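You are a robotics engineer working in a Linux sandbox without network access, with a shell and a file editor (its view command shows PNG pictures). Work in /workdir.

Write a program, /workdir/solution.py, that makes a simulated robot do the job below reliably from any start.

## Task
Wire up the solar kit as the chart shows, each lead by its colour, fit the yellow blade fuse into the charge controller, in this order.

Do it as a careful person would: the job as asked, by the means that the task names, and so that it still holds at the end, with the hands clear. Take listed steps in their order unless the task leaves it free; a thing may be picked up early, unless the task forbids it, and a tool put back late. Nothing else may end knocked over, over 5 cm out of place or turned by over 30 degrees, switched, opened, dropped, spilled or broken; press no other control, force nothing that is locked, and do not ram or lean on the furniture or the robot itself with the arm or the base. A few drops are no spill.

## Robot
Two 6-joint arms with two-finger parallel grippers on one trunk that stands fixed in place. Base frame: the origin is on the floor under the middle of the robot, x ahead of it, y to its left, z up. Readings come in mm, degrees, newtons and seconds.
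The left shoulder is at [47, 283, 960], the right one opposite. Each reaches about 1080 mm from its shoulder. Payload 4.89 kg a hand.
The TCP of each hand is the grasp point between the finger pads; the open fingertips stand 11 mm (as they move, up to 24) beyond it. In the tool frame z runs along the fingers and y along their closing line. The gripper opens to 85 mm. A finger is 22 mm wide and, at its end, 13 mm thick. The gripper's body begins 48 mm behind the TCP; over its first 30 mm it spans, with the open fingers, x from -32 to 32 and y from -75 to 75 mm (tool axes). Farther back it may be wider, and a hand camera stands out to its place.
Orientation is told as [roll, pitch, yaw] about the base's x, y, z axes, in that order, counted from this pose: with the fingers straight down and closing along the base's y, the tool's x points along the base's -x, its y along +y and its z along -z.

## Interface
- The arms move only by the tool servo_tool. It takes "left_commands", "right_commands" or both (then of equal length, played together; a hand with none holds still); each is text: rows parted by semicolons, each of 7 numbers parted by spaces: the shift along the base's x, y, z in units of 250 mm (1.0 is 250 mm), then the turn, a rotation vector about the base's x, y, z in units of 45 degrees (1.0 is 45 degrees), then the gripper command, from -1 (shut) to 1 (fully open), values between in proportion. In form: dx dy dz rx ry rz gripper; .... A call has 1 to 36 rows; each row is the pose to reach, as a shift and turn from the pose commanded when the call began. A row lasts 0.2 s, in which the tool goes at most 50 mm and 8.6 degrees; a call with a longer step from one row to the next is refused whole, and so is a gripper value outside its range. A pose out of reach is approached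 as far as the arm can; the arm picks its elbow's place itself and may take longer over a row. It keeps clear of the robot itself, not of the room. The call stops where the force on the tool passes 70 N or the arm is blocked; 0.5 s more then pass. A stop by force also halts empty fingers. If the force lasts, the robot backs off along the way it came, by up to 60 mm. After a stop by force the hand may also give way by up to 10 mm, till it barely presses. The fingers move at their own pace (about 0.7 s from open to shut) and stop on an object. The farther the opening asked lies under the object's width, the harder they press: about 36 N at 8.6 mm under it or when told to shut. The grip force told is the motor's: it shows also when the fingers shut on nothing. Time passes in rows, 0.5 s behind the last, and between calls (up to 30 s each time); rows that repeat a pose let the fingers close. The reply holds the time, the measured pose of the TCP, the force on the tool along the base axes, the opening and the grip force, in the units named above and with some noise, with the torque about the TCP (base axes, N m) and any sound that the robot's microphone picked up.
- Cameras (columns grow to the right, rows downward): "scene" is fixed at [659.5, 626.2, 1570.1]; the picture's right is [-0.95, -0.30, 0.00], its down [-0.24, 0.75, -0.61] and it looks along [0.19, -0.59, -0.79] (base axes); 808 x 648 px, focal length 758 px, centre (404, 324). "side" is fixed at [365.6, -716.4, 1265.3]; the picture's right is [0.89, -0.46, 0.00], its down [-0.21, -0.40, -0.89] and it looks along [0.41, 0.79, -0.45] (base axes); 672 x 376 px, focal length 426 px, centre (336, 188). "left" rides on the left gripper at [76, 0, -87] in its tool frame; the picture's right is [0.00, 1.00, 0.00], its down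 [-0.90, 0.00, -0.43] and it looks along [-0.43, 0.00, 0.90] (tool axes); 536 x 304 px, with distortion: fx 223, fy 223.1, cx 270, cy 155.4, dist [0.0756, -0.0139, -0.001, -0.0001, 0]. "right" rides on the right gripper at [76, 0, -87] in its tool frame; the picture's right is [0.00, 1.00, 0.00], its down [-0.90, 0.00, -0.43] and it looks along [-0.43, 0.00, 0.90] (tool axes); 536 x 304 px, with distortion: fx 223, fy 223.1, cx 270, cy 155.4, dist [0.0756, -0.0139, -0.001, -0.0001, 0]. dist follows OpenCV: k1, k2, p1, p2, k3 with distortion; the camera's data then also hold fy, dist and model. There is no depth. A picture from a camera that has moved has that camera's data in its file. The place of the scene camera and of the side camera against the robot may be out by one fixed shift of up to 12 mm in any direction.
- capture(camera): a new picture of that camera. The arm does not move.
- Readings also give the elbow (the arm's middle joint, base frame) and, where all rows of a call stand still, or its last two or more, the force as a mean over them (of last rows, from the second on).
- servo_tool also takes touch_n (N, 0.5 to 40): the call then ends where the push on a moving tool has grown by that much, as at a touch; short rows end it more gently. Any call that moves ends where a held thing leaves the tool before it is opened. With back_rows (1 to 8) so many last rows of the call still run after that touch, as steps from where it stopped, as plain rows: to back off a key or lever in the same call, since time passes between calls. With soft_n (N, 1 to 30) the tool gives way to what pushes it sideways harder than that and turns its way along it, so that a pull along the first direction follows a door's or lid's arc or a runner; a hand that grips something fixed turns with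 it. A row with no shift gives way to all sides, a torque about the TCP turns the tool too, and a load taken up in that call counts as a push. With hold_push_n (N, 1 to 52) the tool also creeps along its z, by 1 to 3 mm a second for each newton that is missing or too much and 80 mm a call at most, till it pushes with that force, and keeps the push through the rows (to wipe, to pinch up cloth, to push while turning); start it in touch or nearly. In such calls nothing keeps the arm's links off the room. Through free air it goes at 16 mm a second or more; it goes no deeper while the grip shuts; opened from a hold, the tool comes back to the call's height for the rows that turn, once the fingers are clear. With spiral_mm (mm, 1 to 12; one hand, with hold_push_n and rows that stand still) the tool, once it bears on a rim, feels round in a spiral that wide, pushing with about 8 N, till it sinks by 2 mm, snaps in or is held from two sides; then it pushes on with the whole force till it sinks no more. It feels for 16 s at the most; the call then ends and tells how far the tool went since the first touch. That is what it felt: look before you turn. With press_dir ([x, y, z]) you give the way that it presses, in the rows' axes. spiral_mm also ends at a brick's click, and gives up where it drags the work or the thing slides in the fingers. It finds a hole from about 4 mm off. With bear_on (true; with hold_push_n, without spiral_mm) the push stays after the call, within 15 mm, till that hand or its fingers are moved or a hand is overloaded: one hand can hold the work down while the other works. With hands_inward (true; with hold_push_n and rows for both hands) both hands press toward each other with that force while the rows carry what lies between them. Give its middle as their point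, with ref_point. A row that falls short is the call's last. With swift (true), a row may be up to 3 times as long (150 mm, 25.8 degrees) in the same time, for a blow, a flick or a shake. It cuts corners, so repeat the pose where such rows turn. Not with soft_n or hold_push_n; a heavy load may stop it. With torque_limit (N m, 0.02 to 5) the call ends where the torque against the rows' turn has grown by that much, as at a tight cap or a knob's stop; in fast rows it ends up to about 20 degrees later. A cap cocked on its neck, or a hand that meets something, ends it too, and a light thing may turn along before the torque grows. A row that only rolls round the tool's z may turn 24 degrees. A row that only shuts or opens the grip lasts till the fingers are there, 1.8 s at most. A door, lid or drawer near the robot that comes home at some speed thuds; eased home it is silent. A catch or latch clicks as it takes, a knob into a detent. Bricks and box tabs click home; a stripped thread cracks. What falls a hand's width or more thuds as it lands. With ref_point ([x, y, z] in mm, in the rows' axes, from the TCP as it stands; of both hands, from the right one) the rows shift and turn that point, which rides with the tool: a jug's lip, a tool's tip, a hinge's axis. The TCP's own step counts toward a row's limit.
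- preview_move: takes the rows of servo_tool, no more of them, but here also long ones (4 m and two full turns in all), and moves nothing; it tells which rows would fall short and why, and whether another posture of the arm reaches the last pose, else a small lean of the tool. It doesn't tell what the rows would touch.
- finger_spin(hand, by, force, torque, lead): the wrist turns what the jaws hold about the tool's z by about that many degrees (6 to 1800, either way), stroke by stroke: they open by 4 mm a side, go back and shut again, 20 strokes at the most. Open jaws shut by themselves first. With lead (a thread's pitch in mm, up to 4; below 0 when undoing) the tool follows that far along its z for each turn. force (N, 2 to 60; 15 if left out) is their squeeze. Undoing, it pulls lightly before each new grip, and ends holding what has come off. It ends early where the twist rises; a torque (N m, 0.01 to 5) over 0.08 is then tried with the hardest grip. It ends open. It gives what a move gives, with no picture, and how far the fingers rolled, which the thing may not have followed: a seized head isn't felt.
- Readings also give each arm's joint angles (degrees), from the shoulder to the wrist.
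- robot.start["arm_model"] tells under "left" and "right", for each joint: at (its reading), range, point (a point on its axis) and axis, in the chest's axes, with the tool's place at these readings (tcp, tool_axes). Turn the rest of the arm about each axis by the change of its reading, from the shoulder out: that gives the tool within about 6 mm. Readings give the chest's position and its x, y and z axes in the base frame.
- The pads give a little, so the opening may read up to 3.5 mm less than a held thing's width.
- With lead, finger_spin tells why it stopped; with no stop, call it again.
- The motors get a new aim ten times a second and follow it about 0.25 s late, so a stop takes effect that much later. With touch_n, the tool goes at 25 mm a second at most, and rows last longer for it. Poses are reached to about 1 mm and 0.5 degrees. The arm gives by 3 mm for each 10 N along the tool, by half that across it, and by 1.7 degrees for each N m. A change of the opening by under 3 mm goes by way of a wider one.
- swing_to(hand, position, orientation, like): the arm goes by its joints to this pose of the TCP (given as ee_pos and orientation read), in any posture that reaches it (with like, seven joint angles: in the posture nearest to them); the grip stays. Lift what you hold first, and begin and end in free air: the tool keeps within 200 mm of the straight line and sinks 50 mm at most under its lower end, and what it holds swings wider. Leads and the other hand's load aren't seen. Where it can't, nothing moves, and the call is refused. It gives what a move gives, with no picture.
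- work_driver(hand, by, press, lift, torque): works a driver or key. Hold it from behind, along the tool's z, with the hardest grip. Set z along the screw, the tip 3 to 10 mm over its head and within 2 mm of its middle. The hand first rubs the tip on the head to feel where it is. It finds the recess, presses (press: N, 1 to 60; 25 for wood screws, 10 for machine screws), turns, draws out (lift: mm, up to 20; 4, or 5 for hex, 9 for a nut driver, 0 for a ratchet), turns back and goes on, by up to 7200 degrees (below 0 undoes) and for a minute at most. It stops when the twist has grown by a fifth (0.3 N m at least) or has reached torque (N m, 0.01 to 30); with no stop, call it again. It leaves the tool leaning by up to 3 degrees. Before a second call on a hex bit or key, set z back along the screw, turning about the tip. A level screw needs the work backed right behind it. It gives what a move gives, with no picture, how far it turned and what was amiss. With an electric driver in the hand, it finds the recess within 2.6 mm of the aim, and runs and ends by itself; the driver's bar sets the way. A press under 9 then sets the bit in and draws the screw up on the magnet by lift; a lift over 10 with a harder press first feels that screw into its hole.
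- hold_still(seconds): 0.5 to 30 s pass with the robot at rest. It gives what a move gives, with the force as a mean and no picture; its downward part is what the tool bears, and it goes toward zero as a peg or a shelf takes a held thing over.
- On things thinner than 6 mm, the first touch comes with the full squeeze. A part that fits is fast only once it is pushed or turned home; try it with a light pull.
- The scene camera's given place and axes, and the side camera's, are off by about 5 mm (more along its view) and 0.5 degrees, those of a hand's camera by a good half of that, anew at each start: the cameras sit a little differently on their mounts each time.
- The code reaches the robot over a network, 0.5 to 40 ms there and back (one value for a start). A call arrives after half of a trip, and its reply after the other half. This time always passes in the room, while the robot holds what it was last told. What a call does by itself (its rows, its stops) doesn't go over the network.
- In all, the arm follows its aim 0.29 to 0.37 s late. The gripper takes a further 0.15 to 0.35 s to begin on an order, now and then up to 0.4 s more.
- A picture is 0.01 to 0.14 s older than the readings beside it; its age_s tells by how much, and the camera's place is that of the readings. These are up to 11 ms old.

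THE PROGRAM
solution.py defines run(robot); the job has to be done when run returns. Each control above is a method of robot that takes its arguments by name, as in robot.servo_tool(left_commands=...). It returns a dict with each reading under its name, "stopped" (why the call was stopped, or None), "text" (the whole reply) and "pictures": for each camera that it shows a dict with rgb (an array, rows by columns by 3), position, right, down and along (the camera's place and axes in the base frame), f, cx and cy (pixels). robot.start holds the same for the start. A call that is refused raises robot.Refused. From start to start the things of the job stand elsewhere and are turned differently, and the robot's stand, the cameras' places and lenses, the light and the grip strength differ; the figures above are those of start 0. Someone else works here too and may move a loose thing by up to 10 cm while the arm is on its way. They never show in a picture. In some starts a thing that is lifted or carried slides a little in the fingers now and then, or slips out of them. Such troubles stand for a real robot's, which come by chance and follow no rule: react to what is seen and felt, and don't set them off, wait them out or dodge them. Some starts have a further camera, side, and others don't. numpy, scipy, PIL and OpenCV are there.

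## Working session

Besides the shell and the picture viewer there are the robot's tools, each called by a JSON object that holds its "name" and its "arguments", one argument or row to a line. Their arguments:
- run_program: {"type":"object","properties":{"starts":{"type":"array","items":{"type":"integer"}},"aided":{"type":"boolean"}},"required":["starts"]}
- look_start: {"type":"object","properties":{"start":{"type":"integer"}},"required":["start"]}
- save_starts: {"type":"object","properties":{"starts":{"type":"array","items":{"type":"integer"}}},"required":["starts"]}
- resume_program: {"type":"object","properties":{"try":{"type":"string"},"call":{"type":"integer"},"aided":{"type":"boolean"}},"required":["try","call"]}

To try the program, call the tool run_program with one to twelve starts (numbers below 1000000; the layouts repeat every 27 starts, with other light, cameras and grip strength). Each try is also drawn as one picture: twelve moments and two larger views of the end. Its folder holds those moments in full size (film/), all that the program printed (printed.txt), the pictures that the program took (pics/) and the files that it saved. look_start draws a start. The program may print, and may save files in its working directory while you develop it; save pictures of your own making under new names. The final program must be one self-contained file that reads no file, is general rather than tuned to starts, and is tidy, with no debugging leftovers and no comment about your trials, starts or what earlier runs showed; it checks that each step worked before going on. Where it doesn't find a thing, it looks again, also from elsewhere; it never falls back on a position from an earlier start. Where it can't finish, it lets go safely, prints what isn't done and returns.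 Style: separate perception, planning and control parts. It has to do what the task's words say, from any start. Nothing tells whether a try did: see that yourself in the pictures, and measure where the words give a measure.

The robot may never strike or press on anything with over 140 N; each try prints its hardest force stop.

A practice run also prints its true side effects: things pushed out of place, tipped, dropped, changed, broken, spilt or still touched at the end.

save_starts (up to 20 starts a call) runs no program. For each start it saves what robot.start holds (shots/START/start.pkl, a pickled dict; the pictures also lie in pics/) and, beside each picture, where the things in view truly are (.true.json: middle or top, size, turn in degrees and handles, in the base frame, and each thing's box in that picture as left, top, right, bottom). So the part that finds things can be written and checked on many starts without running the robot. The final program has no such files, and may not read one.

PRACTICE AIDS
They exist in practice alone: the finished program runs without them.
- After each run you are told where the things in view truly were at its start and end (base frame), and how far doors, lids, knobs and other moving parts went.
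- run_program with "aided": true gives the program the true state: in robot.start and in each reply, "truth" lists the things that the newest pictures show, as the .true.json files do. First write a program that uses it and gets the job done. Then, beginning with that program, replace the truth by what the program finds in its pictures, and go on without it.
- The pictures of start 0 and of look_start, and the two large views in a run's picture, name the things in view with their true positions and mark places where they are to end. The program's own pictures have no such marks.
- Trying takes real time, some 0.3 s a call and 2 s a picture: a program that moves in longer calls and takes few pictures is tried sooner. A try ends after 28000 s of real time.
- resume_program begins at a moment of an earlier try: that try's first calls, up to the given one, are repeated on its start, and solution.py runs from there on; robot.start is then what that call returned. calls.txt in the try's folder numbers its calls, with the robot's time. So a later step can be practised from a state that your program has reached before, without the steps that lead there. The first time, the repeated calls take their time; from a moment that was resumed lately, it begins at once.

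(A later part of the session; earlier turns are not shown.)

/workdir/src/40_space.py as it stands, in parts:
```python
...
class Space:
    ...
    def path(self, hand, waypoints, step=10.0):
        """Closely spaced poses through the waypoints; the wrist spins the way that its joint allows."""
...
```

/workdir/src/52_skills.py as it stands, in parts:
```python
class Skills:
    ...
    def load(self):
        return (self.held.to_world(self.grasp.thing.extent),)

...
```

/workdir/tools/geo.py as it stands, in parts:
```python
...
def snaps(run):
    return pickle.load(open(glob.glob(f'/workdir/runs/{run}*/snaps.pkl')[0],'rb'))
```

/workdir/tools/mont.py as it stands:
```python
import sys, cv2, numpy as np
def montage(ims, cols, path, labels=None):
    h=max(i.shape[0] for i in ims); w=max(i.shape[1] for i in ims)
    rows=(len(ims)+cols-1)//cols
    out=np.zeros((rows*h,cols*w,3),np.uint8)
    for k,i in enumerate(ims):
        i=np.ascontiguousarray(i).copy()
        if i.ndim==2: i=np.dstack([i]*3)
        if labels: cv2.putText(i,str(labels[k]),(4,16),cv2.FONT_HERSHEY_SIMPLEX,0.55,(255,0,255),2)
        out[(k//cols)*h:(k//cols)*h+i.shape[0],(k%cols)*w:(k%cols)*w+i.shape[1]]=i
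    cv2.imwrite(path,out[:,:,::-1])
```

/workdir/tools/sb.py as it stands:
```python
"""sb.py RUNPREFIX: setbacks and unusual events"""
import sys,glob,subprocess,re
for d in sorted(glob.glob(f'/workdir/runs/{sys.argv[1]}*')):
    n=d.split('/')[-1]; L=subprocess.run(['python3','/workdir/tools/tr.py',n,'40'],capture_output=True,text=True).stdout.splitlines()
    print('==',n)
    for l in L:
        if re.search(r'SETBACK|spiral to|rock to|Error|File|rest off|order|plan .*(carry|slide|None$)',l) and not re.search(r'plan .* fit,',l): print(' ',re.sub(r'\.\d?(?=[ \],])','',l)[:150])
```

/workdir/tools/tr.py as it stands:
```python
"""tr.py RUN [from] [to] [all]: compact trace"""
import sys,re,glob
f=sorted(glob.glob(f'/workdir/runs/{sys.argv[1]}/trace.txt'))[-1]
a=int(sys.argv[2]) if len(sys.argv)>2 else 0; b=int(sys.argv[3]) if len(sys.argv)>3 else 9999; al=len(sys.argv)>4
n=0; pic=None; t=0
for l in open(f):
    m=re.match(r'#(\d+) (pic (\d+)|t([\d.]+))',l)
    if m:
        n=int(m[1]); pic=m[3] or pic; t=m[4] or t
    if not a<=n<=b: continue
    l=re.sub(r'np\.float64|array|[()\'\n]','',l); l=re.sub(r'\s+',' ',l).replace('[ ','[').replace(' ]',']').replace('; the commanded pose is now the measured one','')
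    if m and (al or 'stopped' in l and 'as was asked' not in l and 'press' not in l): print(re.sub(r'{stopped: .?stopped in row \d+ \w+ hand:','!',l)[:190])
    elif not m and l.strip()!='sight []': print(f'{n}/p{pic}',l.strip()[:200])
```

{"name": "run_program", "arguments": {
  "starts": [81,85,89,98,100,101,102,83],
  "aided": true
}}

```text
start 81: the program ran to its end; ended at 1201 s after 355 calls; force stops 0; side effects: none; picture: runs/016_start81/film.png
truly, at the start (base frame, mm): yellow kit lead middle [594.0, -279.0, 741.0]; yellow barrel plug middle [652.0, -128.0, 747.0], turned -18.0 degrees; yellow barrel plug middle [690.0, -149.0, 747.0], turned -15.0 degrees; red kit lead middle [806.0, -228.0, 743.0]; red barrel plug middle [851.0, -117.0, 747.0], turned 110.0 degrees; red barrel plug middle [892.0, -100.0, 747.0], turned -145.0 degrees; white kit lead middle [610.0, 312.0, 743.0]; white barrel plug middle [647.0, 154.0, 747.0], turned 137.0 degrees; white barrel plug middle [688.0, 170.0, 747.0], turned 136.0 degrees; blue kit lead middle [794.0, 314.0, 743.0]; blue barrel plug middle [813.0, 152.0, 747.0], turned 121.0 degrees; blue barrel plug middle [855.0, 163.0, 747.0], turned 101.0 degrees; yellow blade fuse middle [948.0, -106.0, 744.0], turned -126.0 degrees; charge controller middle [941.0, 50.0, 779.0], turned -90.0 degrees; fuse rest middle [699.0, 49.0, 748.0], turned -103.0 degrees
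truly, at the end (base frame, mm): yellow kit lead middle [739.0, 252.0, 754.0]; yellow barrel plug middle [865.0, 75.0, 774.0], turned 17.0 degrees; yellow barrel plug middle [866.0, 435.0, 775.0], turned 149.0 degrees; red kit lead middle [739.0, 137.0, 758.0]; red barrel plug middle [865.0, 125.0, 775.0], turned 167.0 degrees; red barrel plug middle [866.0, 265.0, 775.0], turned -97.0 degrees; white kit lead middle [738.0, -44.0, 755.0]; white barrel plug middle [865.0, -25.0, 776.0], turned -132.0 degrees; white barrel plug middle [865.0, -170.0, 774.0], turned -79.0 degrees; blue kit lead middle [759.0, -149.0, 753.0]; blue barrel plug middle [866.0, 24.0, 775.0], turned -155.0 degrees; blue barrel plug middle [866.0, -325.0, 775.0], turned -95.0 degrees; yellow blade fuse middle [925.0, 49.0, 823.0], turned 90.0 degrees; charge controller middle [941.0, 50.0, 779.0], turned -90.0 degrees
Setback: the fingers met something above the yellow fuse
Done: the kit is wired and the fuse is fitted.
real 1949 s, sim 1200 s, 93 pics

start 85: the program ran to its end; ended at 1137 s after 320 calls; force stops 0; side effects: none; picture: runs/016_start85/film.png
truly, at the start (base frame, mm): yellow kit lead middle [610.0, -372.0, 743.0]; yellow barrel plug middle [659.0, -218.0, 747.0], turned 13.0 degrees; yellow barrel plug middle [699.0, -237.0, 747.0], turned 9.0 degrees; red kit lead middle [843.0, -405.0, 743.0]; red barrel plug middle [825.0, -244.0, 747.0], turned 116.0 degrees; red barrel plug middle [869.0, -245.0, 747.0], turned 65.0 degrees; white kit lead middle [777.0, 276.0, 743.0]; white barrel plug middle [751.0, 116.0, 747.0], turned 95.0 degrees; white barrel plug middle [795.0, 115.0, 747.0], turned 75.0 degrees; blue kit lead middle [762.0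, 131.0, 743.0]; blue barrel plug middle [826.0, -4.0, 747.0], turned 113.0 degrees; blue barrel plug middle [868.0, 9.0, 747.0], turned 117.0 degrees; yellow blade fuse middle [809.0, -137.0, 744.0], turned 155.0 degrees; charge controller middle [941.0, -50.0, 779.0], turned -90.0 degrees
truly, at the end (base frame, mm): yellow kit lead middle [765.0, 154.0, 753.0]; yellow barrel plug middle [866.0, -25.0, 775.0], turned -61.0 degrees; yellow barrel plug middle [866.0, 335.0, 775.0], turned -162.0 degrees; red kit lead middle [709.0, 98.0, 752.0]; red barrel plug middle [866.0, 165.0, 775.0], turned 92.0 degrees; red barrel plug middle [866.0, 25.0, 775.0], turned -109.0 degrees; white kit lead middle [770.0, -233.0, 759.0]; white barrel plug middle [866.0, -270.0, 775.0], turned -87.0 degrees; white barrel plug middle [866.0, -125.0, 775.0], turned -11.0 degrees; blue kit lead middle [763.0, -281.0, 752.0]; blue barrel plug middle [866.0, -75.0, 775.0], turned 152.0 degrees; blue barrel plug middle [866.0, -425.0, 775.0], turned -99.0 degrees; yellow blade fuse middle [925.0, -50.0, 823.0], turned 90.0 degrees; charge controller middle [941.0, -50.0, 779.0], turned -90.0 degrees
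Setback: the fingers shut to 0.0 mm on the yellow fuse
Done: the kit is wired and the fuse is fitted.
real 1810 s, sim 1137 s, 88 pics

start 89: the program ran to its end; ended at 1102 s after 310 calls; force stops 0; side effects: none; picture: runs/016_start89/film.png
truly, at the start (base frame, mm): yellow kit lead middle [727.0, -319.0, 743.0]; yellow barrel plug middle [666.0, -169.0, 747.0], turned 105.0 degrees; yellow barrel plug middle [708.0, -158.0, 747.0], turned 90.0 degrees; red kit lead middle [869.0, -214.0, 776.0]; red barrel plug middle [804.0, -88.0, 747.0], turned 176.0 degrees; red barrel plug middle [841.0, -64.0, 747.0], turned 125.0 degrees; white kit lead middle [573.0, 298.0, 737.0]; white barrel plug middle [623.0, 143.0, 747.0], turned -137.0 degrees; white barrel plug middle [662.0, 163.0, 747.0], turned -164.0 degrees; blue kit lead middle [700.0, 259.0, 743.0]; blue barrel plug middle [768.0, 111.0, 747.0], turned 139.0 degrees; blue barrel plug middle [805.0, 135.0, 747.0], turned 119.0 degrees; yellow blade fuse middle [625.0, 25.0, 744.0], turned 70.0 degrees; charge controller middle [941.0, 0.0, 779.0], turned -90.0 degrees; fuse rest middle [720.0, 6.0, 748.0], turned -109.0 degrees
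truly, at the end (base frame, mm): yellow kit lead middle [751.0, 200.0, 752.0]; yellow barrel plug middle [866.0, 25.0, 775.0], turned 18.0 degrees; yellow barrel plug middle [866.0, 385.0, 775.0], turned 92.0 degrees; red kit lead middle [777.0, 193.0, 754.0]; red barrel plug middle [866.0, 75.0, 775.0], turned 76.0 degrees; red barrel plug middle [866.0, 214.0, 775.0], turned 90.0 degrees; white kit lead middle [710.0, -138.0, 752.0]; white barrel plug middle [866.0, -220.0, 775.0], turned 90.0 degrees; white barrel plug middle [866.0, -75.0, 775.0], turned 112.0 degrees; blue kit lead middle [762.0, -194.0, 752.0]; blue barrel plug middle [866.0, -25.0, 775.0], turned -122.0 degrees; blue barrel plug middle [866.0, -375.0, 775.0], turned -23.0 degrees; yellow blade fuse middle [925.0, 0.0, 823.0], turned 90.0 degrees; charge controller middle [941.0, 0.0, 779.0], turned -90.0 degrees
Done: the kit is wired and the fuse is fitted.
real 1709 s, sim 1102 s, 85 pics

start 98: the program ran to its end; ended at 1110 s after 315 calls; force stops 0; side effects: none; picture: runs/016_start98/film.png
truly, at the start (base frame, mm): yellow kit lead middle [609.0, -138.0, 743.0]; yellow barrel plug middle [648.0, 19.0, 747.0], turned 21.0 degrees; yellow barrel plug middle [689.0, 3.0, 747.0], turned 22.0 degrees; red kit lead middle [672.0, -262.0, 743.0]; red barrel plug middle [724.0, -108.0, 747.0], turned 91.0 degrees; red barrel plug middle [763.0, -128.0, 747.0], turned 40.0 degrees; white kit lead middle [741.0, 327.0, 745.0]; white barrel plug middle [661.0, 187.0, 747.0], turned -144.0 degrees; white barrel plug middle [701.0, 171.0, 747.0], turned -113.0 degrees; blue kit lead middle [748.0, 293.0, 743.0]; blue barrel plug middle [753.0, 132.0, 747.0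], turned -171.0 degrees; blue barrel plug middle [796.0, 138.0, 747.0], turned 149.0 degrees; yellow blade fuse middle [831.0, -35.0, 744.0], turned 125.0 degrees; charge controller middle [941.0, 0.0, 779.0], turned -90.0 degrees; fuse rest middle [788.0, -3.0, 748.0], turned -84.0 degrees
truly, at the end (base frame, mm): yellow kit lead middle [753.0, 200.0, 752.0]; yellow barrel plug middle [866.0, 25.0, 775.0], turned 55.0 degrees; yellow barrel plug middle [866.0, 384.0, 775.0], turned -46.0 degrees; red kit lead middle [769.0, 108.0, 756.0]; red barrel plug middle [866.0, 75.0, 775.0], turned 136.0 degrees; red barrel plug middle [866.0, 215.0, 775.0], turned 89.0 degrees; white kit lead middle [709.0, -158.0, 756.0]; white barrel plug middle [866.0, -75.0, 775.0], turned 137.0 degrees; white barrel plug middle [866.0, -220.0, 775.0], turned -90.0 degrees; blue kit lead middle [735.0, -194.0, 752.0]; blue barrel plug middle [866.0, -375.0, 775.0], turned -48.0 degrees; blue barrel plug middle [866.0, -25.0, 775.0], turned -90.0 degrees; yellow blade fuse middle [925.0, 0.0, 823.0], turned -90.0 degrees; charge controller middle [941.0, 0.0, 779.0], turned -90.0 degrees
Done: the kit is wired and the fuse is fitted.
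real 1856 s, sim 1110 s, 87 pics

start 100: the program ran to its end; ended at 1229 s after 332 calls; force stops 0; side effects: none; picture: runs/016_start100/film.png
truly, at the start (base frame, mm): yellow kit lead middle [625.0, -74.0, 743.0]; yellow barrel plug middle [652.0, 86.0, 747.0], turned 74.0 degrees; yellow barrel plug middle [694.0, 73.0, 747.0], turned 58.0 degrees; red kit lead middle [835.0, -21.0, 743.0]; red barrel plug middle [808.0, 119.0, 747.0], turned 146.0 degrees; red barrel plug middle [845.0, 142.0, 747.0], turned 100.0 degrees; white kit lead middle [676.0, 497.0, 744.0]; white barrel plug middle [635.0, 341.0, 747.0], turned 146.0 degrees; white barrel plug middle [678.0, 335.0, 747.0], turned 124.0 degrees; blue kit lead middle [750.0, 530.0, 743.0]; blue barrel plug middle [814.0, 379.0, 747.0], turned 121.0 degrees; blue barrel plug middle [850.0, 406.0, 747.0], turned 102.0 degrees; yellow blade fuse middle [864.0, 315.0, 744.0], turned -175.0 degrees; charge controller middle [941.0, 200.0, 779.0], turned -90.0 degrees
truly, at the end (base frame, mm): yellow kit lead middle [740.0, 408.0, 757.0]; yellow barrel plug middle [865.0, 225.0, 774.0], turned 8.0 degrees; yellow barrel plug middle [865.0, 585.0, 774.0], turned 90.0 degrees; red kit lead middle [766.0, 382.0, 762.0]; red barrel plug middle [865.0, 276.0, 775.0], turned 105.0 degrees; red barrel plug middle [866.0, 415.0, 775.0], turned -113.0 degrees; white kit lead middle [710.0, 46.0, 764.0]; white barrel plug middle [866.0, -20.0, 775.0], turned -56.0 degrees; white barrel plug middle [866.0, 125.0, 775.0], turned 50.0 degrees; blue kit lead middle [737.0, 3.0, 753.0]; blue barrel plug middle [865.0, 175.0, 774.0], turned 171.0 degrees; blue barrel plug middle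 [866.0, -175.0, 775.0], turned -78.0 degrees; yellow blade fuse middle [925.0, 200.0, 823.0], turned 90.0 degrees; charge controller middle [941.0, 200.0, 779.0], turned -90.0 degrees
Done: the kit is wired and the fuse is fitted.
real 1884 s, sim 1229 s, 90 pics

start 101: the program ran to its end; ended at 1159 s after 333 calls; force stops 0; side effects: none; picture: runs/016_start101/film.png
truly, at the start (base frame, mm): yellow kit lead middle [709.0, -357.0, 743.0]; yellow barrel plug middle [707.0, -195.0, 747.0], turned 86.0 degrees; yellow barrel plug middle [750.0, -200.0, 747.0], turned 68.0 degrees; red kit lead middle [728.0, -221.0, 744.0]; red barrel plug middle [773.0, -68.0, 747.0], turned 58.0 degrees; red barrel plug middle [814.0, -85.0, 747.0], turned 71.0 degrees; white kit lead middle [575.0, 254.0, 738.0]; white barrel plug middle [622.0, 100.0, 747.0], turned -139.0 degrees; white barrel plug middle [662.0, 118.0, 747.0], turned -166.0 degrees; blue kit lead middle [786.0, 252.0, 743.0]; blue barrel plug middle [723.0, 103.0, 747.0], turned 91.0 degrees; blue barrel plug middle [765.0, 92.0, 747.0], turned 71.0 degrees; yellow blade fuse middle [843.0, 55.0, 744.0], turned -100.0 degrees; charge controller middle [941.0, 0.0, 779.0], turned -90.0 degrees; fuse rest middle [707.0, -19.0, 748.0], turned -89.0 degrees
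truly, at the end (base frame, mm): yellow kit lead middle [751.0, 224.0, 760.0]; yellow barrel plug middle [865.0, 26.0, 775.0], turned 71.0 degrees; yellow barrel plug middle [864.0, 384.0, 775.0], turned 91.0 degrees; red kit lead middle [709.0, 133.0, 755.0]; red barrel plug middle [866.0, 215.0, 775.0], turned 102.0 degrees; red barrel plug middle [866.0, 75.0, 775.0], turned 59.0 degrees; white kit lead middle [745.0, -139.0, 766.0]; white barrel plug middle [866.0, -220.0, 775.0], turned 89.0 degrees; white barrel plug middle [866.0, -75.0, 775.0], turned 116.0 degrees; blue kit lead middle [762.0, -202.0, 751.0]; blue barrel plug middle [866.0, -25.0, 775.0], turned 125.0 degrees; blue barrel plug middle [866.0, -375.0, 775.0], turned -76.0 degrees; yellow blade fuse middle [925.0, -1.0, 823.0], turned 90.0 degrees; charge controller middle [941.0, 0.0, 779.0], turned -90.0 degrees
Setback: the left hand was stopped: stopped in row 9 (left hand): the force on the tool changed by as much as was asked; the commanded pose now lies on the row's line, as far along as the tool got
Done: the kit is wired and the fuse is fitted.
real 1807 s, sim 1159 s, 89 pics

start 102: the program ran to its end; ended at 1190 s after 330 calls; force stops 0; side effects: none; picture: runs/016_start102/film.png
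truly, at the start (base frame, mm): yellow kit lead middle [715.0, -414.0, 743.0]; yellow barrel plug middle [634.0, -273.0, 747.0], turned 114.0 degrees; yellow barrel plug middle [674.0, -257.0, 747.0], turned 153.0 degrees; red kit lead middle [722.0, -246.0, 747.0]; red barrel plug middle [803.0, -109.0, 747.0], turned 45.0 degrees; red barrel plug middle [838.0, -136.0, 747.0], turned 60.0 degrees; white kit lead middle [668.0, 227.0, 743.0]; white barrel plug middle [657.0, 66.0, 747.0], turned 101.0 degrees; white barrel plug middle [701.0, 69.0, 747.0], turned 88.0 degrees; blue kit lead middle [828.0, 211.0, 743.0]; blue barrel plug middle [818.0, 69.0, 747.0], turned 59.0 degrees; blue barrel plug middle [857.0, 51.0, 747.0], turned 69.0 degrees; yellow blade fuse middle [806.0, -49.0, 744.0], turned 134.0 degrees; charge controller middle [941.0, -100.0, 779.0], turned -90.0 degrees
truly, at the end (base frame, mm): yellow kit lead middle [738.0, 103.0, 753.0]; yellow barrel plug middle [865.0, -75.0, 775.0], turned 82.0 degrees; yellow barrel plug middle [866.0, 285.0, 775.0], turned 91.0 degrees; red kit lead middle [724.0, 76.0, 776.0]; red barrel plug middle [866.0, -25.0, 775.0], turned 51.0 degrees; red barrel plug middle [866.0, 115.0, 775.0], turned 91.0 degrees; white kit lead middle [710.0, -250.0, 759.0]; white barrel plug middle [865.0, -175.0, 774.0], turned 171.0 degrees; white barrel plug middle [866.0, -320.0, 775.0], turned -131.0 degrees; blue kit lead middle [769.0, -324.0, 750.0]; blue barrel plug middle [865.0, -125.0, 775.0], turned 98.0 degrees; blue barrel plug middle [866.0, -475.0, 775.0], turned -67.0 degrees; yellow blade fuse middle [925.0, -100.0, 823.0], turned 90.0 degrees; charge controller middle [941.0, -100.0, 779.0], turned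 -90.0 degrees
Done: the kit is wired and the fuse is fitted.
real 1800 s, sim 1190 s, 87 pics

start 83: the program ran to its end; ended at 1441 s after 414 calls; force stops 0; side effects: none; picture: runs/016_start83/film.png
truly, at the start (base frame, mm): yellow kit lead middle [591.0, -332.0, 741.0]; yellow barrel plug middle [656.0, -184.0, 747.0], turned -32.0 degrees; yellow barrel plug middle [694.0, -207.0, 747.0], turned -21.0 degrees; red kit lead middle [811.0, -211.0, 743.0]; red barrel plug middle [821.0, -61.0, 747.0], turned 122.0 degrees; red barrel plug middle [864.0, -54.0, 747.0], turned 80.0 degrees; white kit lead middle [703.0, 212.0, 743.0]; white barrel plug middle [637.0, 64.0, 747.0], turned 81.0 degrees; white barrel plug middle [679.0, 52.0, 747.0], turned 68.0 degrees; blue kit lead middle [819.0, 170.0, 743.0]; blue barrel plug middle [819.0, 8.0, 747.0], turned 115.0 degrees; blue barrel plug middle [863.0, 14.0, 747.0], turned 95.0 degrees; yellow blade fuse middle [827.0, -235.0, 748.0], turned 85.0 degrees; charge controller middle [941.0, -50.0, 779.0], turned -90.0 degrees; fuse rest middle [699.0, -56.0, 748.0], turned -119.0 degrees
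truly, at the end (base frame, mm): yellow kit lead middle [743.0, 159.0, 761.0]; yellow barrel plug middle [866.0, 335.0, 775.0], turned 147.0 degrees; yellow barrel plug middle [866.0, -25.0, 775.0], turned 90.0 degrees; red kit lead middle [714.0, 85.0, 755.0]; red barrel plug middle [866.0, 165.0, 775.0], turned -161.0 degrees; red barrel plug middle [866.0, 25.0, 775.0], turned 167.0 degrees; white kit lead middle [780.0, -163.0, 778.0]; white barrel plug middle [866.0, -125.0, 775.0], turned -77.0 degrees; white barrel plug middle [866.0, -270.0, 775.0], turned -160.0 degrees; blue kit lead middle [743.0, -251.0, 761.0]; blue barrel plug middle [865.0, -75.0, 774.0], turned 174.0 degrees; blue barrel plug middle [865.0, -425.0, 775.0], turned 89.0 degrees; yellow blade fuse middle [925.0, -51.0, 823.0], turned 90.0 degrees; charge controller middle [941.0, -50.0, 779.0], turned -90.0 degrees
Setback: the fingers shut to 21.9 mm on the yellow fuse
Setback: the fingers shut to 21.9 mm on the yellow fuse
Setback: the fingers shut to 0.1 mm on the yellow fuse
Setback: no yellow fuse was found
Done: the kit is wired and the fuse is fitted.
real 2186 s, sim 1441 s, 116 pics
```

```bash
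cd /workdir && cp -r src tmp/src_016
python3 - <<'E'
import pickle,cv2,sys,glob
sys.path.insert(0,'tools')
from mont import montage
ims=[];lab=[]
for d in sorted(glob.glob('runs/016*')):
    L=pickle.load(open(d+'/snaps.pkl','rb'))
    for i in (-2,-1): ims.append(cv2.resize(L[i]['rgb'][::-1,::-1],None,fx=.75,fy=.75,interpolation=cv2.INTER_AREA)); lab.append(d[-8:])
montage(ims,4,'tmp/a.png',lab)
E
python3 tools/sb.py 016 | grep -v "rest off by [0-9] \|order" | cut -c1-170
```

```text
== 016_start100
  46/p23 plan yellow fuse [863 321 744] carry, fuse, 20, left, 90, 0, 25, 0, -4, 12, 4, [909, 258, 810], -40, None, None
  115/p40 plan white plug [633 340 747] carry, plug, 3, left, 0, 0, 35, 0, -2, 14, 1, [689, -369, 747], -86, None, [659, 95, 1405]
  140/p46 plan red plug [808 119 747] carry, plug, 5, left, 0, -12, 15, 0, -2, 14, 1, [659, 275, 747], 101, None, [749, -189, 1405]
  226/p64 rock to -12 [-34 -0 15] None
  227/p64 rock to -24 [-32 -0 6] snap
== 016_start101
  50/p24 plan yellow fuse [838 56 744] carry, fuse, 13, left, 0, 0, 15, 0, 0, 14, 1, [910, 58 , 809], 40, None, None
  74/p31 plan red plug [774 -67 746] carry, plug, 3, left, 0, 0, 15, 0, -2, 14, 1, [676 , 241 , 746], -107, None, [782, 600, 1404]
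  143/p47 plan yellow plug [707 -195 746] carry, plug, 13, right, 0, 0, 15, 0, 0, 14, 1, [704, -195, 746], 0, None, None
  253/p70 SETBACK the left hand was stopped: stopped in row 9 left hand: the force on the tool changed by as much as was asked; the commanded pose now l
== 016_start102
  51/p24 plan yellow fuse [810 -46 744] carry, fuse, 14, right, 0, 0, 0, 0, 0, 14, 1, [909, -158, 809], 40, None, None
  121/p41 plan red plug [803 -109 746] carry, plug, 8, left, 0, 0, 25, -10, -2, 14, 1, [779, 94, 746], -86, None, [748, 499, 1404]
  146/p47 plan yellow plug [634 -274 746] carry, plug, 13, right, 0, 0, 15, 0, 0, 14, 1, [630 , -274, 746], 12, None, None
== 016_start81
  51/p25 plan yellow fuse [943 -103 744] None
  58/p26 plan yellow fuse [854 -101 744] carry, fuse, 36, right, 90, 0, 38, 0, -1, 12, 5, [909, 107 , 809], -40, None, None
  64/p27 SETBACK the fingers met something above the yellow fuse
  66/p28 plan yellow fuse [854 -101 744] carry, fuse, 50, right, 90, 0, 38, 0, -1, 12, 5, [909, 107 , 809], -40, None, None
  135/p45 plan yellow plug [674 -146 746] carry, plug, 22, right, 270, 0, 25, 0, -7, 12, 4, [629, -146, 746], 0, None, None
  196/p57 plan white plug [646 153 746] carry, plug, 0, left, 0, 0, 25, 0, -2, 14, 1, [689, -71 , 746], -90, None, [689, 409 , 1404]
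  220/p63 plan red plug [800 -129 746] carry, plug, 19, right, 270, 0, 25, 0, -1, 12, 7, [779, -129, 746], 24, None, None
  316/p80 spiral to [-0 1 -2] snap
  320/p81 rest off by 20 -2
== 016_start83
  50/p24 plan yellow fuse [834 -236 744] carry, fuse, 21, right, 90, 0, 38, 0, -1, 12, 5, [909, 7, 809], -40, None, None
  58/p25 SETBACK the fingers shut to 21 mm on the yellow fuse
  62/p27 plan yellow fuse [834 -234 744] carry, fuse, 35, right, 90, 0, 38, 0, -1, 12, 5, [909, 7, 809], -40, None, None
  70/p28 SETBACK the fingers shut to 21 mm on the yellow fuse
  74/p30 plan yellow fuse [834 -235 744] carry, fuse, 40, right, 180, 0, 30, 0, -8, 14, 4, [754, -160, 744], 70, None, None
  82/p31 SETBACK the fingers shut to 0 mm on the yellow fuse
  116/p47 SETBACK no yellow fuse was found
  124/p52 plan yellow plug [656 -184 746] carry, plug, 0, right, 0, 0, 25, 0, -2, 14, 1, [719, -590, 746], -81, None, [644, -125, 1404]
  148/p58 plan red plug [821 -60 746] carry, plug, 6, right, 0, -12, 15, 0, -2, 14, 1, [749, 39, 746], 86, None, [719, -425, 1404]
  364/p107 plan yellow fuse [785 -154 744] carry, fuse, 19, right, 270, 0, 25, 0, -1, 12, 5, [909, -108, 809], 40, None, None
  379/p109 plan yellow fuse [903 -101 809] carry, fuse, 16, right, 0, 0, 15, 0, 0, 14, 1, [909, 7, 809], 40, None, None
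== 016_start85
  51/p24 plan yellow fuse [811 -130 744] carry, fuse, 18, right, 0, 0, 15, 0, 8, 14, 1, [909, 8, 810], 40, None, None
  74/p31 plan white plug [751 117 747] carry, plug, 6, left, 0, 0, 25, 0, -2, 14, 4, [644, -64, 747], -90, None, [645, 400, 1405]
  294/p81 SETBACK the fingers shut to 0 mm on the yellow fuse
== 016_start89
  51/p24 plan yellow fuse [630 22 743] carry, fuse, 14, right, 0, 0, 15, 0, 0, 14, 1, [909, -58, 809], 40, None, None
  121/p41 plan red plug [804 -88 746] carry, plug, 5, right, 0, -12, 15, 0, -2, 14, 1, [644, 59, 746], 103, None, [749, -405, 1404]
== 016_start98
  50/p24 plan yellow fuse [827 -38 744] carry, fuse, 19, right, 270, 0, 25, 0, -1, 12, 5, [910, -58, 809], 40, None, None
  116/p41 plan white plug [661 186 746] carry, plug, 0, left, 0, 0, 25, 0, -2, 14, 1, [705, -30, 746], -83, None, [646, 434, 1404]
  140/p47 plan blue plug [756 129 746] carry, plug, 22, left, 90, 0, 38, 0, -1, 12, 6, [705, 179, 746], 0, None, None
```

View /workdir/tmp/a.png

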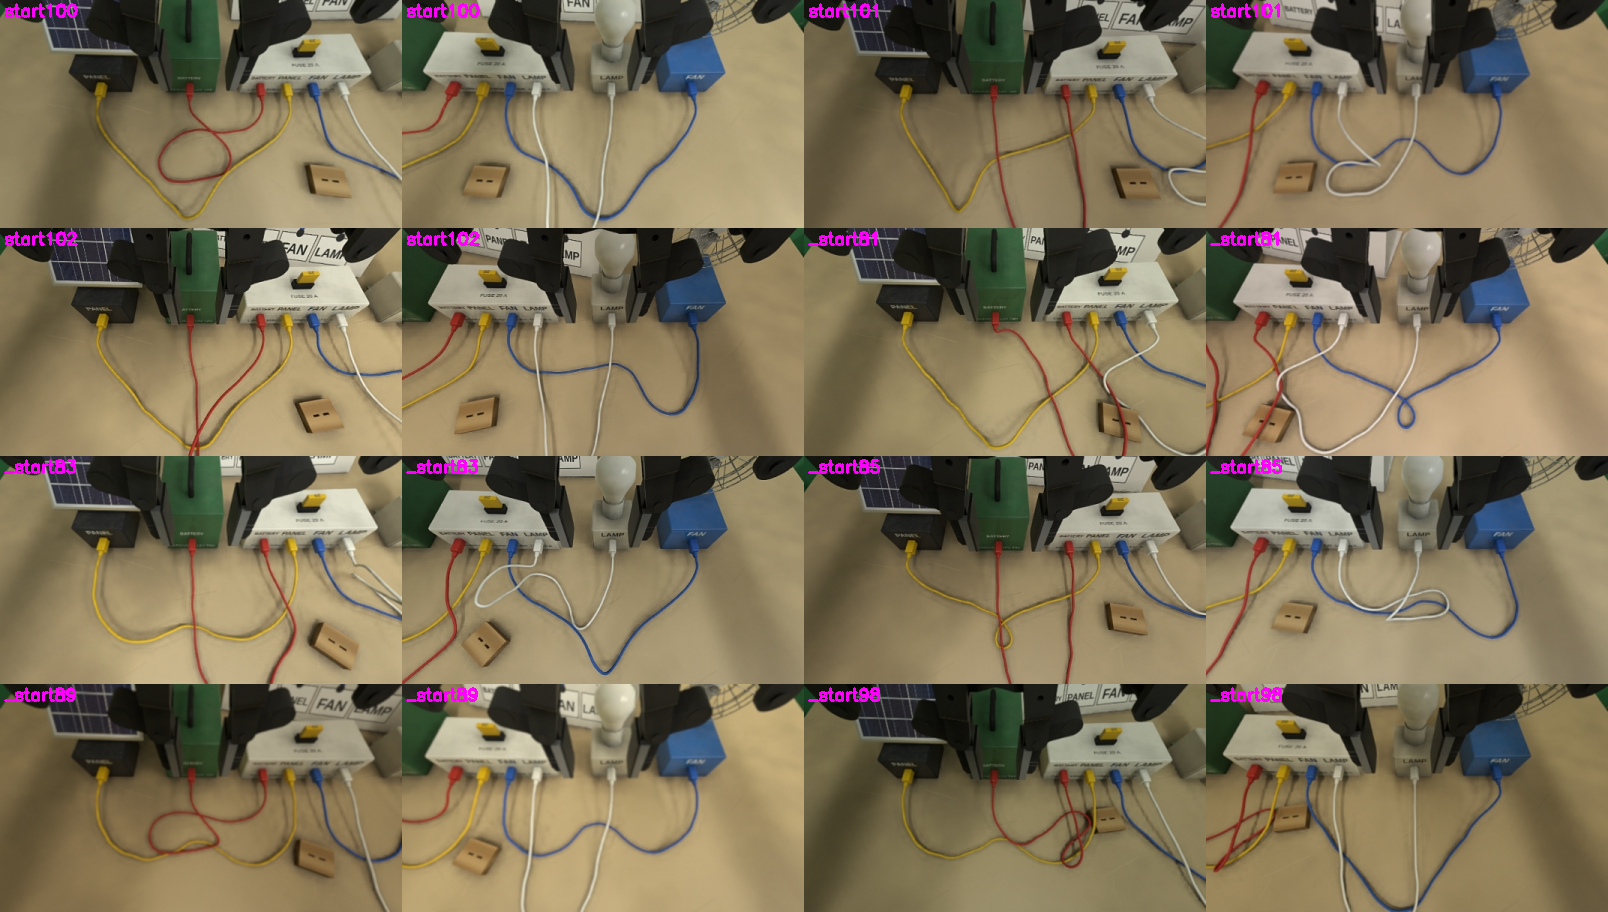

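```bash
cd /workdir && python3 tools/tr.py 016_start83 48 85 all | cut -c1-170; python3 tools/tr.py 016_start85 280 320 | cut -c1-170;  python3 tools/tr.py 016_start101 236 275 all | cut -c1-170; cat > tmp/m.py <<'E'
"""m.py RUN/i RUN/j ... [c=] [s=]"""
import pickle,cv2,sys,glob
sys.path.insert(0,'/workdir/tools')
from mont import montage
o=dict(x.split('=') for x in sys.argv[1:] if '=' in x); s=float(o.get('s',1)); ims=[];lab=[];C={}
for a in sys.argv[1:]:
    if '=' in a: continue
    r,I=a.split('/')
    if r not in C: C[r]=pickle.load(open(sorted(glob.glob(f'/workdir/runs/{r}/snaps.pkl'))[-1],'rb'))
    for i in I.split(','):
        ims.append(cv2.resize(C[r][int(i)]['rgb'][::-1,::-1],None,fx=s,fy=s,interpolation=cv2.INTER_AREA if s<1 else cv2.INTER_CUBIC)); lab.append(r[-3:]+'/'+i)
montage(ims,int(o.get('c',3)),'/workdir/tmp/a.png',lab)
E
python3 tmp/m.py 016_start83/24,25,28,31,32,33 016_start85/80,81,82 016_start101/69,70,71
```

```text
#48 pic 23 right take_stock>view_both
48/p23 crossings {yellow, red: 2}
48/p23 sight [red plug, [821.5, -62.5, 746.7], 99, 0.78, 0.46, red plug, [865.9, -56. , 746.7], 97, 0.84, 0.31]
48/p23 sight [blue plug, [820. , 7.3, 746.7], -81, 0.84, 0.57]
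48/p23 sight [white plug, [678.8, 50.9, 746.7], -106, 0.83, 0.82, white plug, [636.3, 63.8, 746.7], -106, 0.82, 0.86]
48/p23 sight [fuse rest, [698.8, -55.6, 747.7], 151, 0.91, 0.59]
48/p23 sight [red plug, [820.8, -60.6, 746.7], 98, 0.87, 0.52, red plug, [864.7, -54. , 746.7], 100, 0.9, 0.09]
48/p23 sight [yellow plug, [655.7, -184.3, 746.7], 59, 0.88, 0.89, yellow plug, [692.9, -207.8, 746.7], 59, 0.87, 0.91]
48/p23 sight [blue plug, [818.9, 9.7, 746.7], -82, 0.81, 0.42, blue plug, [863.3, 16.3, 746.7], -80, 0.86, 0.28]
48/p23 sight [fuse rest, [698.5, -55.7, 747.7], 150, 0.95, 0.61]
48/p23 sight [red plug, [865. , -55.9, 746.7], 100, 0.83, 0.45, red plug, [821.6, -62.9, 746.7], 99, 0.81, 0.49]
48/p23 sight [blue plug, [819.7, 7.7, 746.7], -81, 0.85, 0.64, blue plug, [864.3, 13.6, 746.7], -80, 0.9, 0.41]
48/p23 sight [red plug, [821. , -60.8, 746.7], 98, 0.88, 0.56, red plug, [864.7, -54. , 746.7], 98, 0.89, 0.49]
48/p23 sight [yellow fuse, [835.3, -235. , 744.2], 175, 0.91, 0.82]
48/p23 sight [blue plug, [819.4, 9.6, 746.7], -83, 0.84, 0.4, blue plug, [863.7, 16.1, 746.7], -81, 0.85, 0.28]
#49 t123.0 stow_fuse>find>view>travel L [531.0, 550.9, 1080.5] [0, 0, 0] F [-0.2, 0.1, -0.3] o 28.4 g0 
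#49 t123.0 stow_fuse>find>view>travel R [842.8, -234.0, 892.9] [0, 0, 0] F [-0.8, 0.1, 0.8] o 27.9 g0 
#50 pic 24 right stow_fuse>find>view
50/p24 sight [yellow fuse, [834. , -236.1, 744.2], 175, 0.92, 1.18]
50/p24 plan yellow fuse [834. -236.1 744.2] carry, fuse, 21, right, 90, 0, 38, 0, -1, 12, 5.6, [909.8, 7.5, 809.9], -40, None, None
#51 t129.6 stow_fuse>_carry_out>close_in>travel R [839.9, -177.4, 825.3] [0, -38, -95] F [-0.6, -0.2, 0.3] o 31.5 g0 
#52 pic 25 right stow_fuse>_carry_out>close_in
52/p25 refit [0. 0. 0.] m0.43 t0.67
#53 t132.3 stow_fuse>_carry_out>pinch>settle>move R [837.3, -204.2, 790.8] [0, -38, -95] F [0.1, -0.4, -0.1] o 31.5 g0 
#54 t133.5 stow_fuse>_carry_out>pinch>settle>move R [837.1, -204.8, 790.9] [0, -38, -96] F [0.9, -0.2, 0.7] o 31.5 g0 
#55 t136.1 stow_fuse>_carry_out>pinch>probe R [835.4, -219.9, 771.1] [0, -38, -96] F [-0.3, -0.1, -0.2] o 31.5 g0 
#56 t137.9 stow_fuse>_carry_out>pinch>grip R [835.4, -219.8, 771.2] [0, -38, -96] F [-0.4, 0.5, 1.1] o 21.9 g42 
#57 t139.5 stow_fuse>_carry_out>pinch>let_go>grip R [835.5, -219.8, 771.2] [0, -38, -96] F [-0.8, -1.4, 0.2] o 31.2 g0 
#58 t141.3 stow_fuse>_carry_out>pinch>let_go>move R [839.5, -177.8, 825.6] [0, -38, -96] F [-0.1, 0.8, 0.0] o 31.5 g0 
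58/p25 SETBACK the fingers shut to 21.9 mm on the yellow fuse
#59 t146.2 stow_fuse>find>view>travel R [841.3, -236.7, 893.1] [0, 0, 0] F [-0.6, 0.3, 0.0] o 31.5 g0 
#60 pic 26 right stow_fuse>find>view
#61 t148.9 stow_fuse>find>view>travel R [814.2, -310.4, 930.9] [0, 0, 0] F [-0.2, 0.1, -0.6] o 31.5 g0 
#62 pic 27 right stow_fuse>find>view
62/p27 sight [yellow fuse, [834. , -234.8, 744.2], 172, 0.92, 0.91]
62/p27 plan yellow fuse [834. -234.8 744.2] carry, fuse, 35, right, 90, 0, 38, 0, -1, 12, 5.6, [909.8, 7.5, 809.9], -40, None, None
#63 t155.2 stow_fuse>_carry_out>close_in>travel R [841.6, -178.2, 825.7] [0, -38, -98] F [-0.4, -0.5, -0.4] o 31.5 g0 
#64 pic 28 right stow_fuse>_carry_out>close_in
64/p28 refit [0. 0. 0.] m0.57 t0.66
#65 t157.9 stow_fuse>_carry_out>pinch>settle>move R [837.5, -204.2, 791.5] [0, -38, -98] F [-0.6, 0.2, 0.0] o 31.5 g0 
#66 t159.1 stow_fuse>_carry_out>pinch>settle>move R [838.9, -203.6, 790.4] [0, -38, -98] F [0.1, -0.5, 0.1] o 31.5 g0 
#67 t161.7 stow_fuse>_carry_out>pinch>probe R [836.9, -218.7, 770.6] [0, -38, -98] F [0.1, 0.1, 0.5] o 31.5 g0 
#68 t163.5 stow_fuse>_carry_out>pinch>grip R [836.9, -218.7, 770.6] [0, -38, -98] F [0.9, -0.6, -0.9] o 21.9 g42 
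#69 t165.5 stow_fuse>_carry_out>pinch>let_go>grip R [836.9, -218.7, 770.6] [0, -38, -98] F [0.7, -0.5, 0.1] o 31.3 g0 
#70 t167.3 stow_fuse>_carry_out>pinch>let_go>move R [842.6, -176.9, 825.0] [0, -38, -98] F [-0.4, 0.0, 0.0] o 31.3 g0 
70/p28 SETBACK the fingers shut to 21.9 mm on the yellow fuse
#71 t172.2 stow_fuse>find>view>travel R [841.9, -235.2, 891.9] [0, 0, 0] F [-0.1, -0.4, -0.2] o 31.3 g0 
#72 pic 29 right stow_fuse>find>view
#73 t175.2 stow_fuse>find>view>travel R [815.0, -309.9, 930.0] [0, 0, 0] F [-0.4, -0.2, -0.3] o 31.3 g0 
#74 pic 30 right stow_fuse>find>view
74/p30 sight [yellow fuse, [834.6, -235.6, 744.2], 170, 0.91, 0.91]
74/p30 plan yellow fuse [834.6 -235.6 744.2] carry, fuse, 40, right, 180, 0, 30, 0, -8, 14, 4.5, [754.8, -160.6, 744.2], 70, None, None
#75 t179.5 stow_fuse>_carry_out>close_in>travel R [784.1, -226.7, 824.8] [0, -30, -10] F [0.3, -0.1, -0.7] o 43.6 g0 
#76 pic 31 right stow_fuse>_carry_out>close_in
76/p31 refit [0. 0. 0.] m0.57 t0.82
#77 t182.2 stow_fuse>_carry_out>pinch>settle>move R [804.5, -230.1, 789.3] [0, -30, -10] F [0.3, -0.9, 0.1] o 43.6 g0 
#78 t183.4 stow_fuse>_carry_out>pinch>settle>move R [803.1, -230.9, 790.6] [0, -30, -10] F [-0.4, -0.3, -0.4] o 43.6 g0 
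#79 t186.0 stow_fuse>_carry_out>pinch>probe R [814.4, -232.8, 770.7] [0, -30, -10] F [-0.5, 0.4, -0.4] o 43.6 g0 
#80 t187.8 stow_fuse>_carry_out>pinch>grip R [814.4, -232.8, 770.8] [0, -30, -10] F [-1.5, 0.4, 0.9] o 0.1 g32 
#81 t189.6 stow_fuse>_carry_out>pinch>let_go>grip R [814.4, -232.7, 770.2] [0, -30, -10] F [0.3, -0.4, -0.3] o 43.6 g0 
#82 t191.2 stow_fuse>_carry_out>pinch>let_go>move R [783.1, -227.0, 826.4] [0, -30, -10] F [0.4, 0.0, -0.1] o 43.6 g0 
82/p31 SETBACK the fingers shut to 0.1 mm on the yellow fuse
#83 t194.1 stow_fuse>find>view>travel R [840.3, -235.2, 892.7] [0, 0, 0] F [0.3, 0.3, -0.3] o 43.6 g0 
#84 pic 32 right stow_fuse>find>view
#85 t196.8 stow_fuse>find>view>travel R [813.9, -310.3, 931.5] [0, 0, 0] F [-0.3, 0.0, -0.4] o 43.6 g0 
286/p80 sight [yellow fuse, [912.9, 8.9, 810.2], 40, 0.91, 1.06]
286/p80 plan yellow fuse [912.9 8.9 810.2] fit, fuse, 4, left, 180, 0, -55, 0, -4, 12, 0.8, None, None, None
288/p81 refit [0. 0. 0.] m0.90 t1.16
294/p81 SETBACK the fingers shut to 0.0 mm on the yellow fuse
296/p82 sight [yellow fuse, [944.2, -5.4, 810.2], 36, 0.9, 0.87]
298/p83 sight [yellow fuse, [944.2, -5.3, 810.2], 38, 0.9, 0.94]
298/p83 plan yellow fuse [944.2 -5.3 810.2] fit, fuse, 4, right, 180, 0, -55, 0, -4, 12, 0.8, None, None, None
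301/p84 refit [0. 0. 0.] m0.89 t1.23
310/p85 hold truth-nominal [-0.6 0.3 -3.3]
311/p85 push to [-0.3 -0.1 -0.9] snap
#236 t876.8 wire_loose_leads>_carry_out>plug_in>let_go>grip L [852.8, -75.2, 797.2] [0, -25, 0] F [-0.7, 0.2, 0.2] o 28.0 g0 
#237 t878.4 wire_loose_leads>_carry_out>plug_in>let_go>move L [827.8, -75.5, 851.6] [0, -25, 0] F [0.3, -0.9, -1.1] o 28.0 g0 
#238 t882.2 wire_loose_leads>take_stock>view_both>travel L [712.0, 240.3, 952.1] [0, 6, 0] F [0.1, 0.0, 0.4] o 28.0 g0 
#238 t882.2 wire_loose_leads>take_stock>view_both>travel R [710.5, -238.7, 950.9] [0, 6, 0] F [-0.5, 0.1, -0.5] o 28.0 g0 
#239 pic 65 left wire_loose_leads>take_stock>view_both
#240 pic 66 right wire_loose_leads>take_stock>view_both
#241 t884.9 wire_loose_leads>take_stock>view_both>travel L [777.3, 239.9, 945.1] [0, -12, 0] F [-0.5, -0.3, 0.7] o 28.0 g0 
#241 t884.9 wire_loose_leads>take_stock>view_both>travel R [775.1, -239.1, 944.6] [0, -12, 0] F [0.1, -0.3, -0.2] o 28.0 g0 
#242 pic 67 left wire_loose_leads>take_stock>view_both
#243 pic 68 right wire_loose_leads>take_stock>view_both
243/p68 crossings {}
243/p68 sight [red plug, [682.4, 240. , 746.7], -97, 0.87, 0.77, red plug, [755.4, 567.1, 746.7], 67, 0.82, 0.43]
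243/p68 sight [fuse rest, [707.1, -19.2, 747.7], 1, 0.91, 0.56]
243/p68 sight [fuse rest, [707.9, -18.6, 747.7], -177, 0.95, 0.63]
243/p68 sight [fuse rest, [709.2, -17.9, 747.7], 3, 0.95, 0.26]
243/p68 order battery None
#244 t894.5 wire_loose_leads>find>view>travel L [698.8, 240.2, 867.8] [0, 0, 0] F [-0.3, -0.8, 0.8] o 28.0 g0 
#244 t894.5 wire_loose_leads>find>view>travel R [530.1, -549.5, 1080.6] [0, 0, 0] F [0.6, 0.6, 0.0] o 28.0 g0 
#245 pic 69 left wire_loose_leads>find>view
245/p69 sight [red plug, [682.5, 239.9, 746.7], -97, 0.88, 1.03]
245/p69 plan red plug [682.5 239.9 746.7] fit, plug, 10, left, 0, 0, 25, 0, -2, 14, 4.6, None, controller, battery, [692.3, 540.9, 1404.7]
#246 t902.2 wire_loose_leads>_carry_out>close_in>travel L [687.7, 277.3, 827.5] [0, -25, -97] F [0.8, -1.1, 0.6] o 28.0 g0 
#247 pic 70 left wire_loose_leads>_carry_out>close_in
247/p70 refit [0. 0. 0.] m0.85 t0.69
#248 t905.2 wire_loose_leads>_carry_out>pinch>settle>move L [685.8, 261.2, 792.4] [0, -25, -97] F [0.4, 0.5, -0.2] o 28.0 g0 
#249 t906.4 wire_loose_leads>_carry_out>pinch>settle>move L [685.0, 260.6, 790.6] [0, -25, -97] F [0.6, 0.2, 0.8] o 28.0 g0 
#250 t909.1 wire_loose_leads>_carry_out>pinch>probe L [684.0, 252.2, 771.0] [0, -25, -97] F [-0.5, 0.0, 1.0] o 28.0 g0 
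#251 t911.0 wire_loose_leads>_carry_out>pinch>grip L [684.5, 252.3, 773.6] [0, -25, -97] F [1.8, 0.1, 6.7] o 14.8 g22 
#252 t912.7 wire_loose_leads>_carry_out>lift>move L [686.9, 277.8, 825.9] [0, -25, -97] F [0.7, 0.0, -0.7] o 14.8 g23 
#253 t919.6 wire_loose_leads>_carry_out>hoist>move L [699.7, 278.3, 967.0] [15, -33, -59] F [2.4, -0.2, -3.8] o 14.0 g22 ! the force on the tool changed by as much as was
253/p70 SETBACK the left hand was stopped: stopped in row 9 left hand: the force on the tool changed by as much as was asked; the commanded pose now lies on the rows line
#254 t926.1 wire_loose_leads>_recover>set_down>carry>travel L [690.1, 298.2, 827.3] [0, -25, -53] F [0.1, -0.2, -0.1] o 14.0 g23 
#255 t928.1 wire_loose_leads>_recover>set_down>move L [705.2, 277.8, 792.2] [0, -25, -53] F [-0.2, 0.4, 0.1] o 14.0 g23 
#256 t930.4 wire_loose_leads>_recover>set_down>probe L [705.3, 277.8, 774.6] [0, -25, -53] F [0.4, 0.1, 1.2] o 14.0 g22 ! the force on the tool changed by as much as was 
#257 t931.2 wire_loose_leads>_recover>set_down>move L [705.7, 278.5, 774.9] [0, -25, -53] F [0.2, -0.4, 0.8] o 14.0 g22 
#258 t933.1 wire_loose_leads>_recover>set_down>let_go>grip L [705.6, 278.5, 774.9] [0, -25, -53] F [0.1, 0.1, 0.9] o 28.1 g0 
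#259 t934.8 wire_loose_leads>_recover>set_down>let_go>move L [689.2, 298.8, 829.7] [0, -25, -53] F [0.6, 0.9, -0.4] o 28.1 g0 
#260 t938.5 wire_loose_leads>find>view>travel L [771.5, 568.4, 865.7] [0, 0, 0] F [-0.8, 0.1, -0.4] o 28.1 g0 
#261 pic 71 left wire_loose_leads>find>view
261/p71 sight [red plug, [755.3, 568.3, 746.7], 65, 0.88, 1.33]
261/p71 plan red plug [755.3 568.3 746.7] fit, plug, 0, left, 0, 0, 25, 0, -2, 14, 1.5, None, controller, battery, [692.3, 540.9, 1404.7]
#262 t945.4 wire_loose_leads>_carry_out>close_in>travel L [740.1, 534.2, 822.0] [0, -25, 65] F [0.1, -0.3, 0.3] o 28.1 g0 
#263 pic 72 left wire_loose_leads>_carry_out>close_in
263/p72 refit [0. 0. 0.] m0.89 t1.03
#264 t948.4 wire_loose_leads>_carry_out>pinch>settle>move L [746.6, 548.7, 787.6] [0, -25, 65] F [0.1, 0.0, -0.7] o 28.1 g0 
#265 t951.1 wire_loose_leads>_carry_out>pinch>probe L [750.4, 557.3, 767.8] [0, -25, 66] F [0.8, 0.5, 0.4] o 28.1 g0 
#266 t952.8 wire_loose_leads>_carry_out>pinch>grip L [750.4, 557.4, 767.8] [0, -25, 66] F [0.6, 0.0, -0.1] o 14.2 g23 
#267 t954.5 wire_loose_leads>_carry_out>lift>move L [739.3, 534.3, 822.7] [0, -25, 66] F [-0.1, -0.2, 0.5] o 14.2 g23 
#268 t981.4 wire_loose_leads>_carry_out>hoist>move L [692.2, 540.8, 1404.6] [0, -85, 11] F [-0.3, -0.5, 0.2] o 14.2 g22 
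#269 t1011.1 wire_loose_leads>_carry_out>hoist>move L [799.4, 75.8, 898.9] [0, -32, -25] F [0.0, 0.0, 0.3] o 14.2 g23 
#270 t1014.2 wire_loose_leads>_carry_out>plug_in>carry>travel L [808.6, 75.5, 840.7] [0, -25, 0] F [0.4, 0.0, -0.9] o 14.2 g23 
#271 t1015.9 wire_loose_leads>_carry_out>plug_in>move L [834.8, 76.4, 796.2] [0, -25, 0] F [0.8, 0.8, 0.1] o 14.2 g22 
#272 t1017.4 loose_leads>_carry_out>plug_in>_insert>settle>move L [834.7, 76.6, 796.0] [0, -25, 0] F [0.1, -0.1, 0.1] o 14.2 g23 
#273 t1018.6 loose_leads>_carry_out>plug_in>_insert>settle>move L [835.0, 74.1, 795.8] [0, -25, 0] F [-0.5, -0.4, 0.1] o 14.2 g23 
#274 pic 73 left _loose_leads>_carry_out>plug_in>_insert>trace_hold
274/p73 hold truth-nominal [-1.1 -0.2 0.2]
#275 t1022.1 wire_loose_leads>_carry_out>plug_in>_insert>probe L [854.4, 74.5, 795.9] [0, -25, 0] F [0.4, 1.6, -0.7] o 14.2 g23 ! the force on the tool changed by as much
275/p73 push to [0.7 -0.7 -0.4] snap
```

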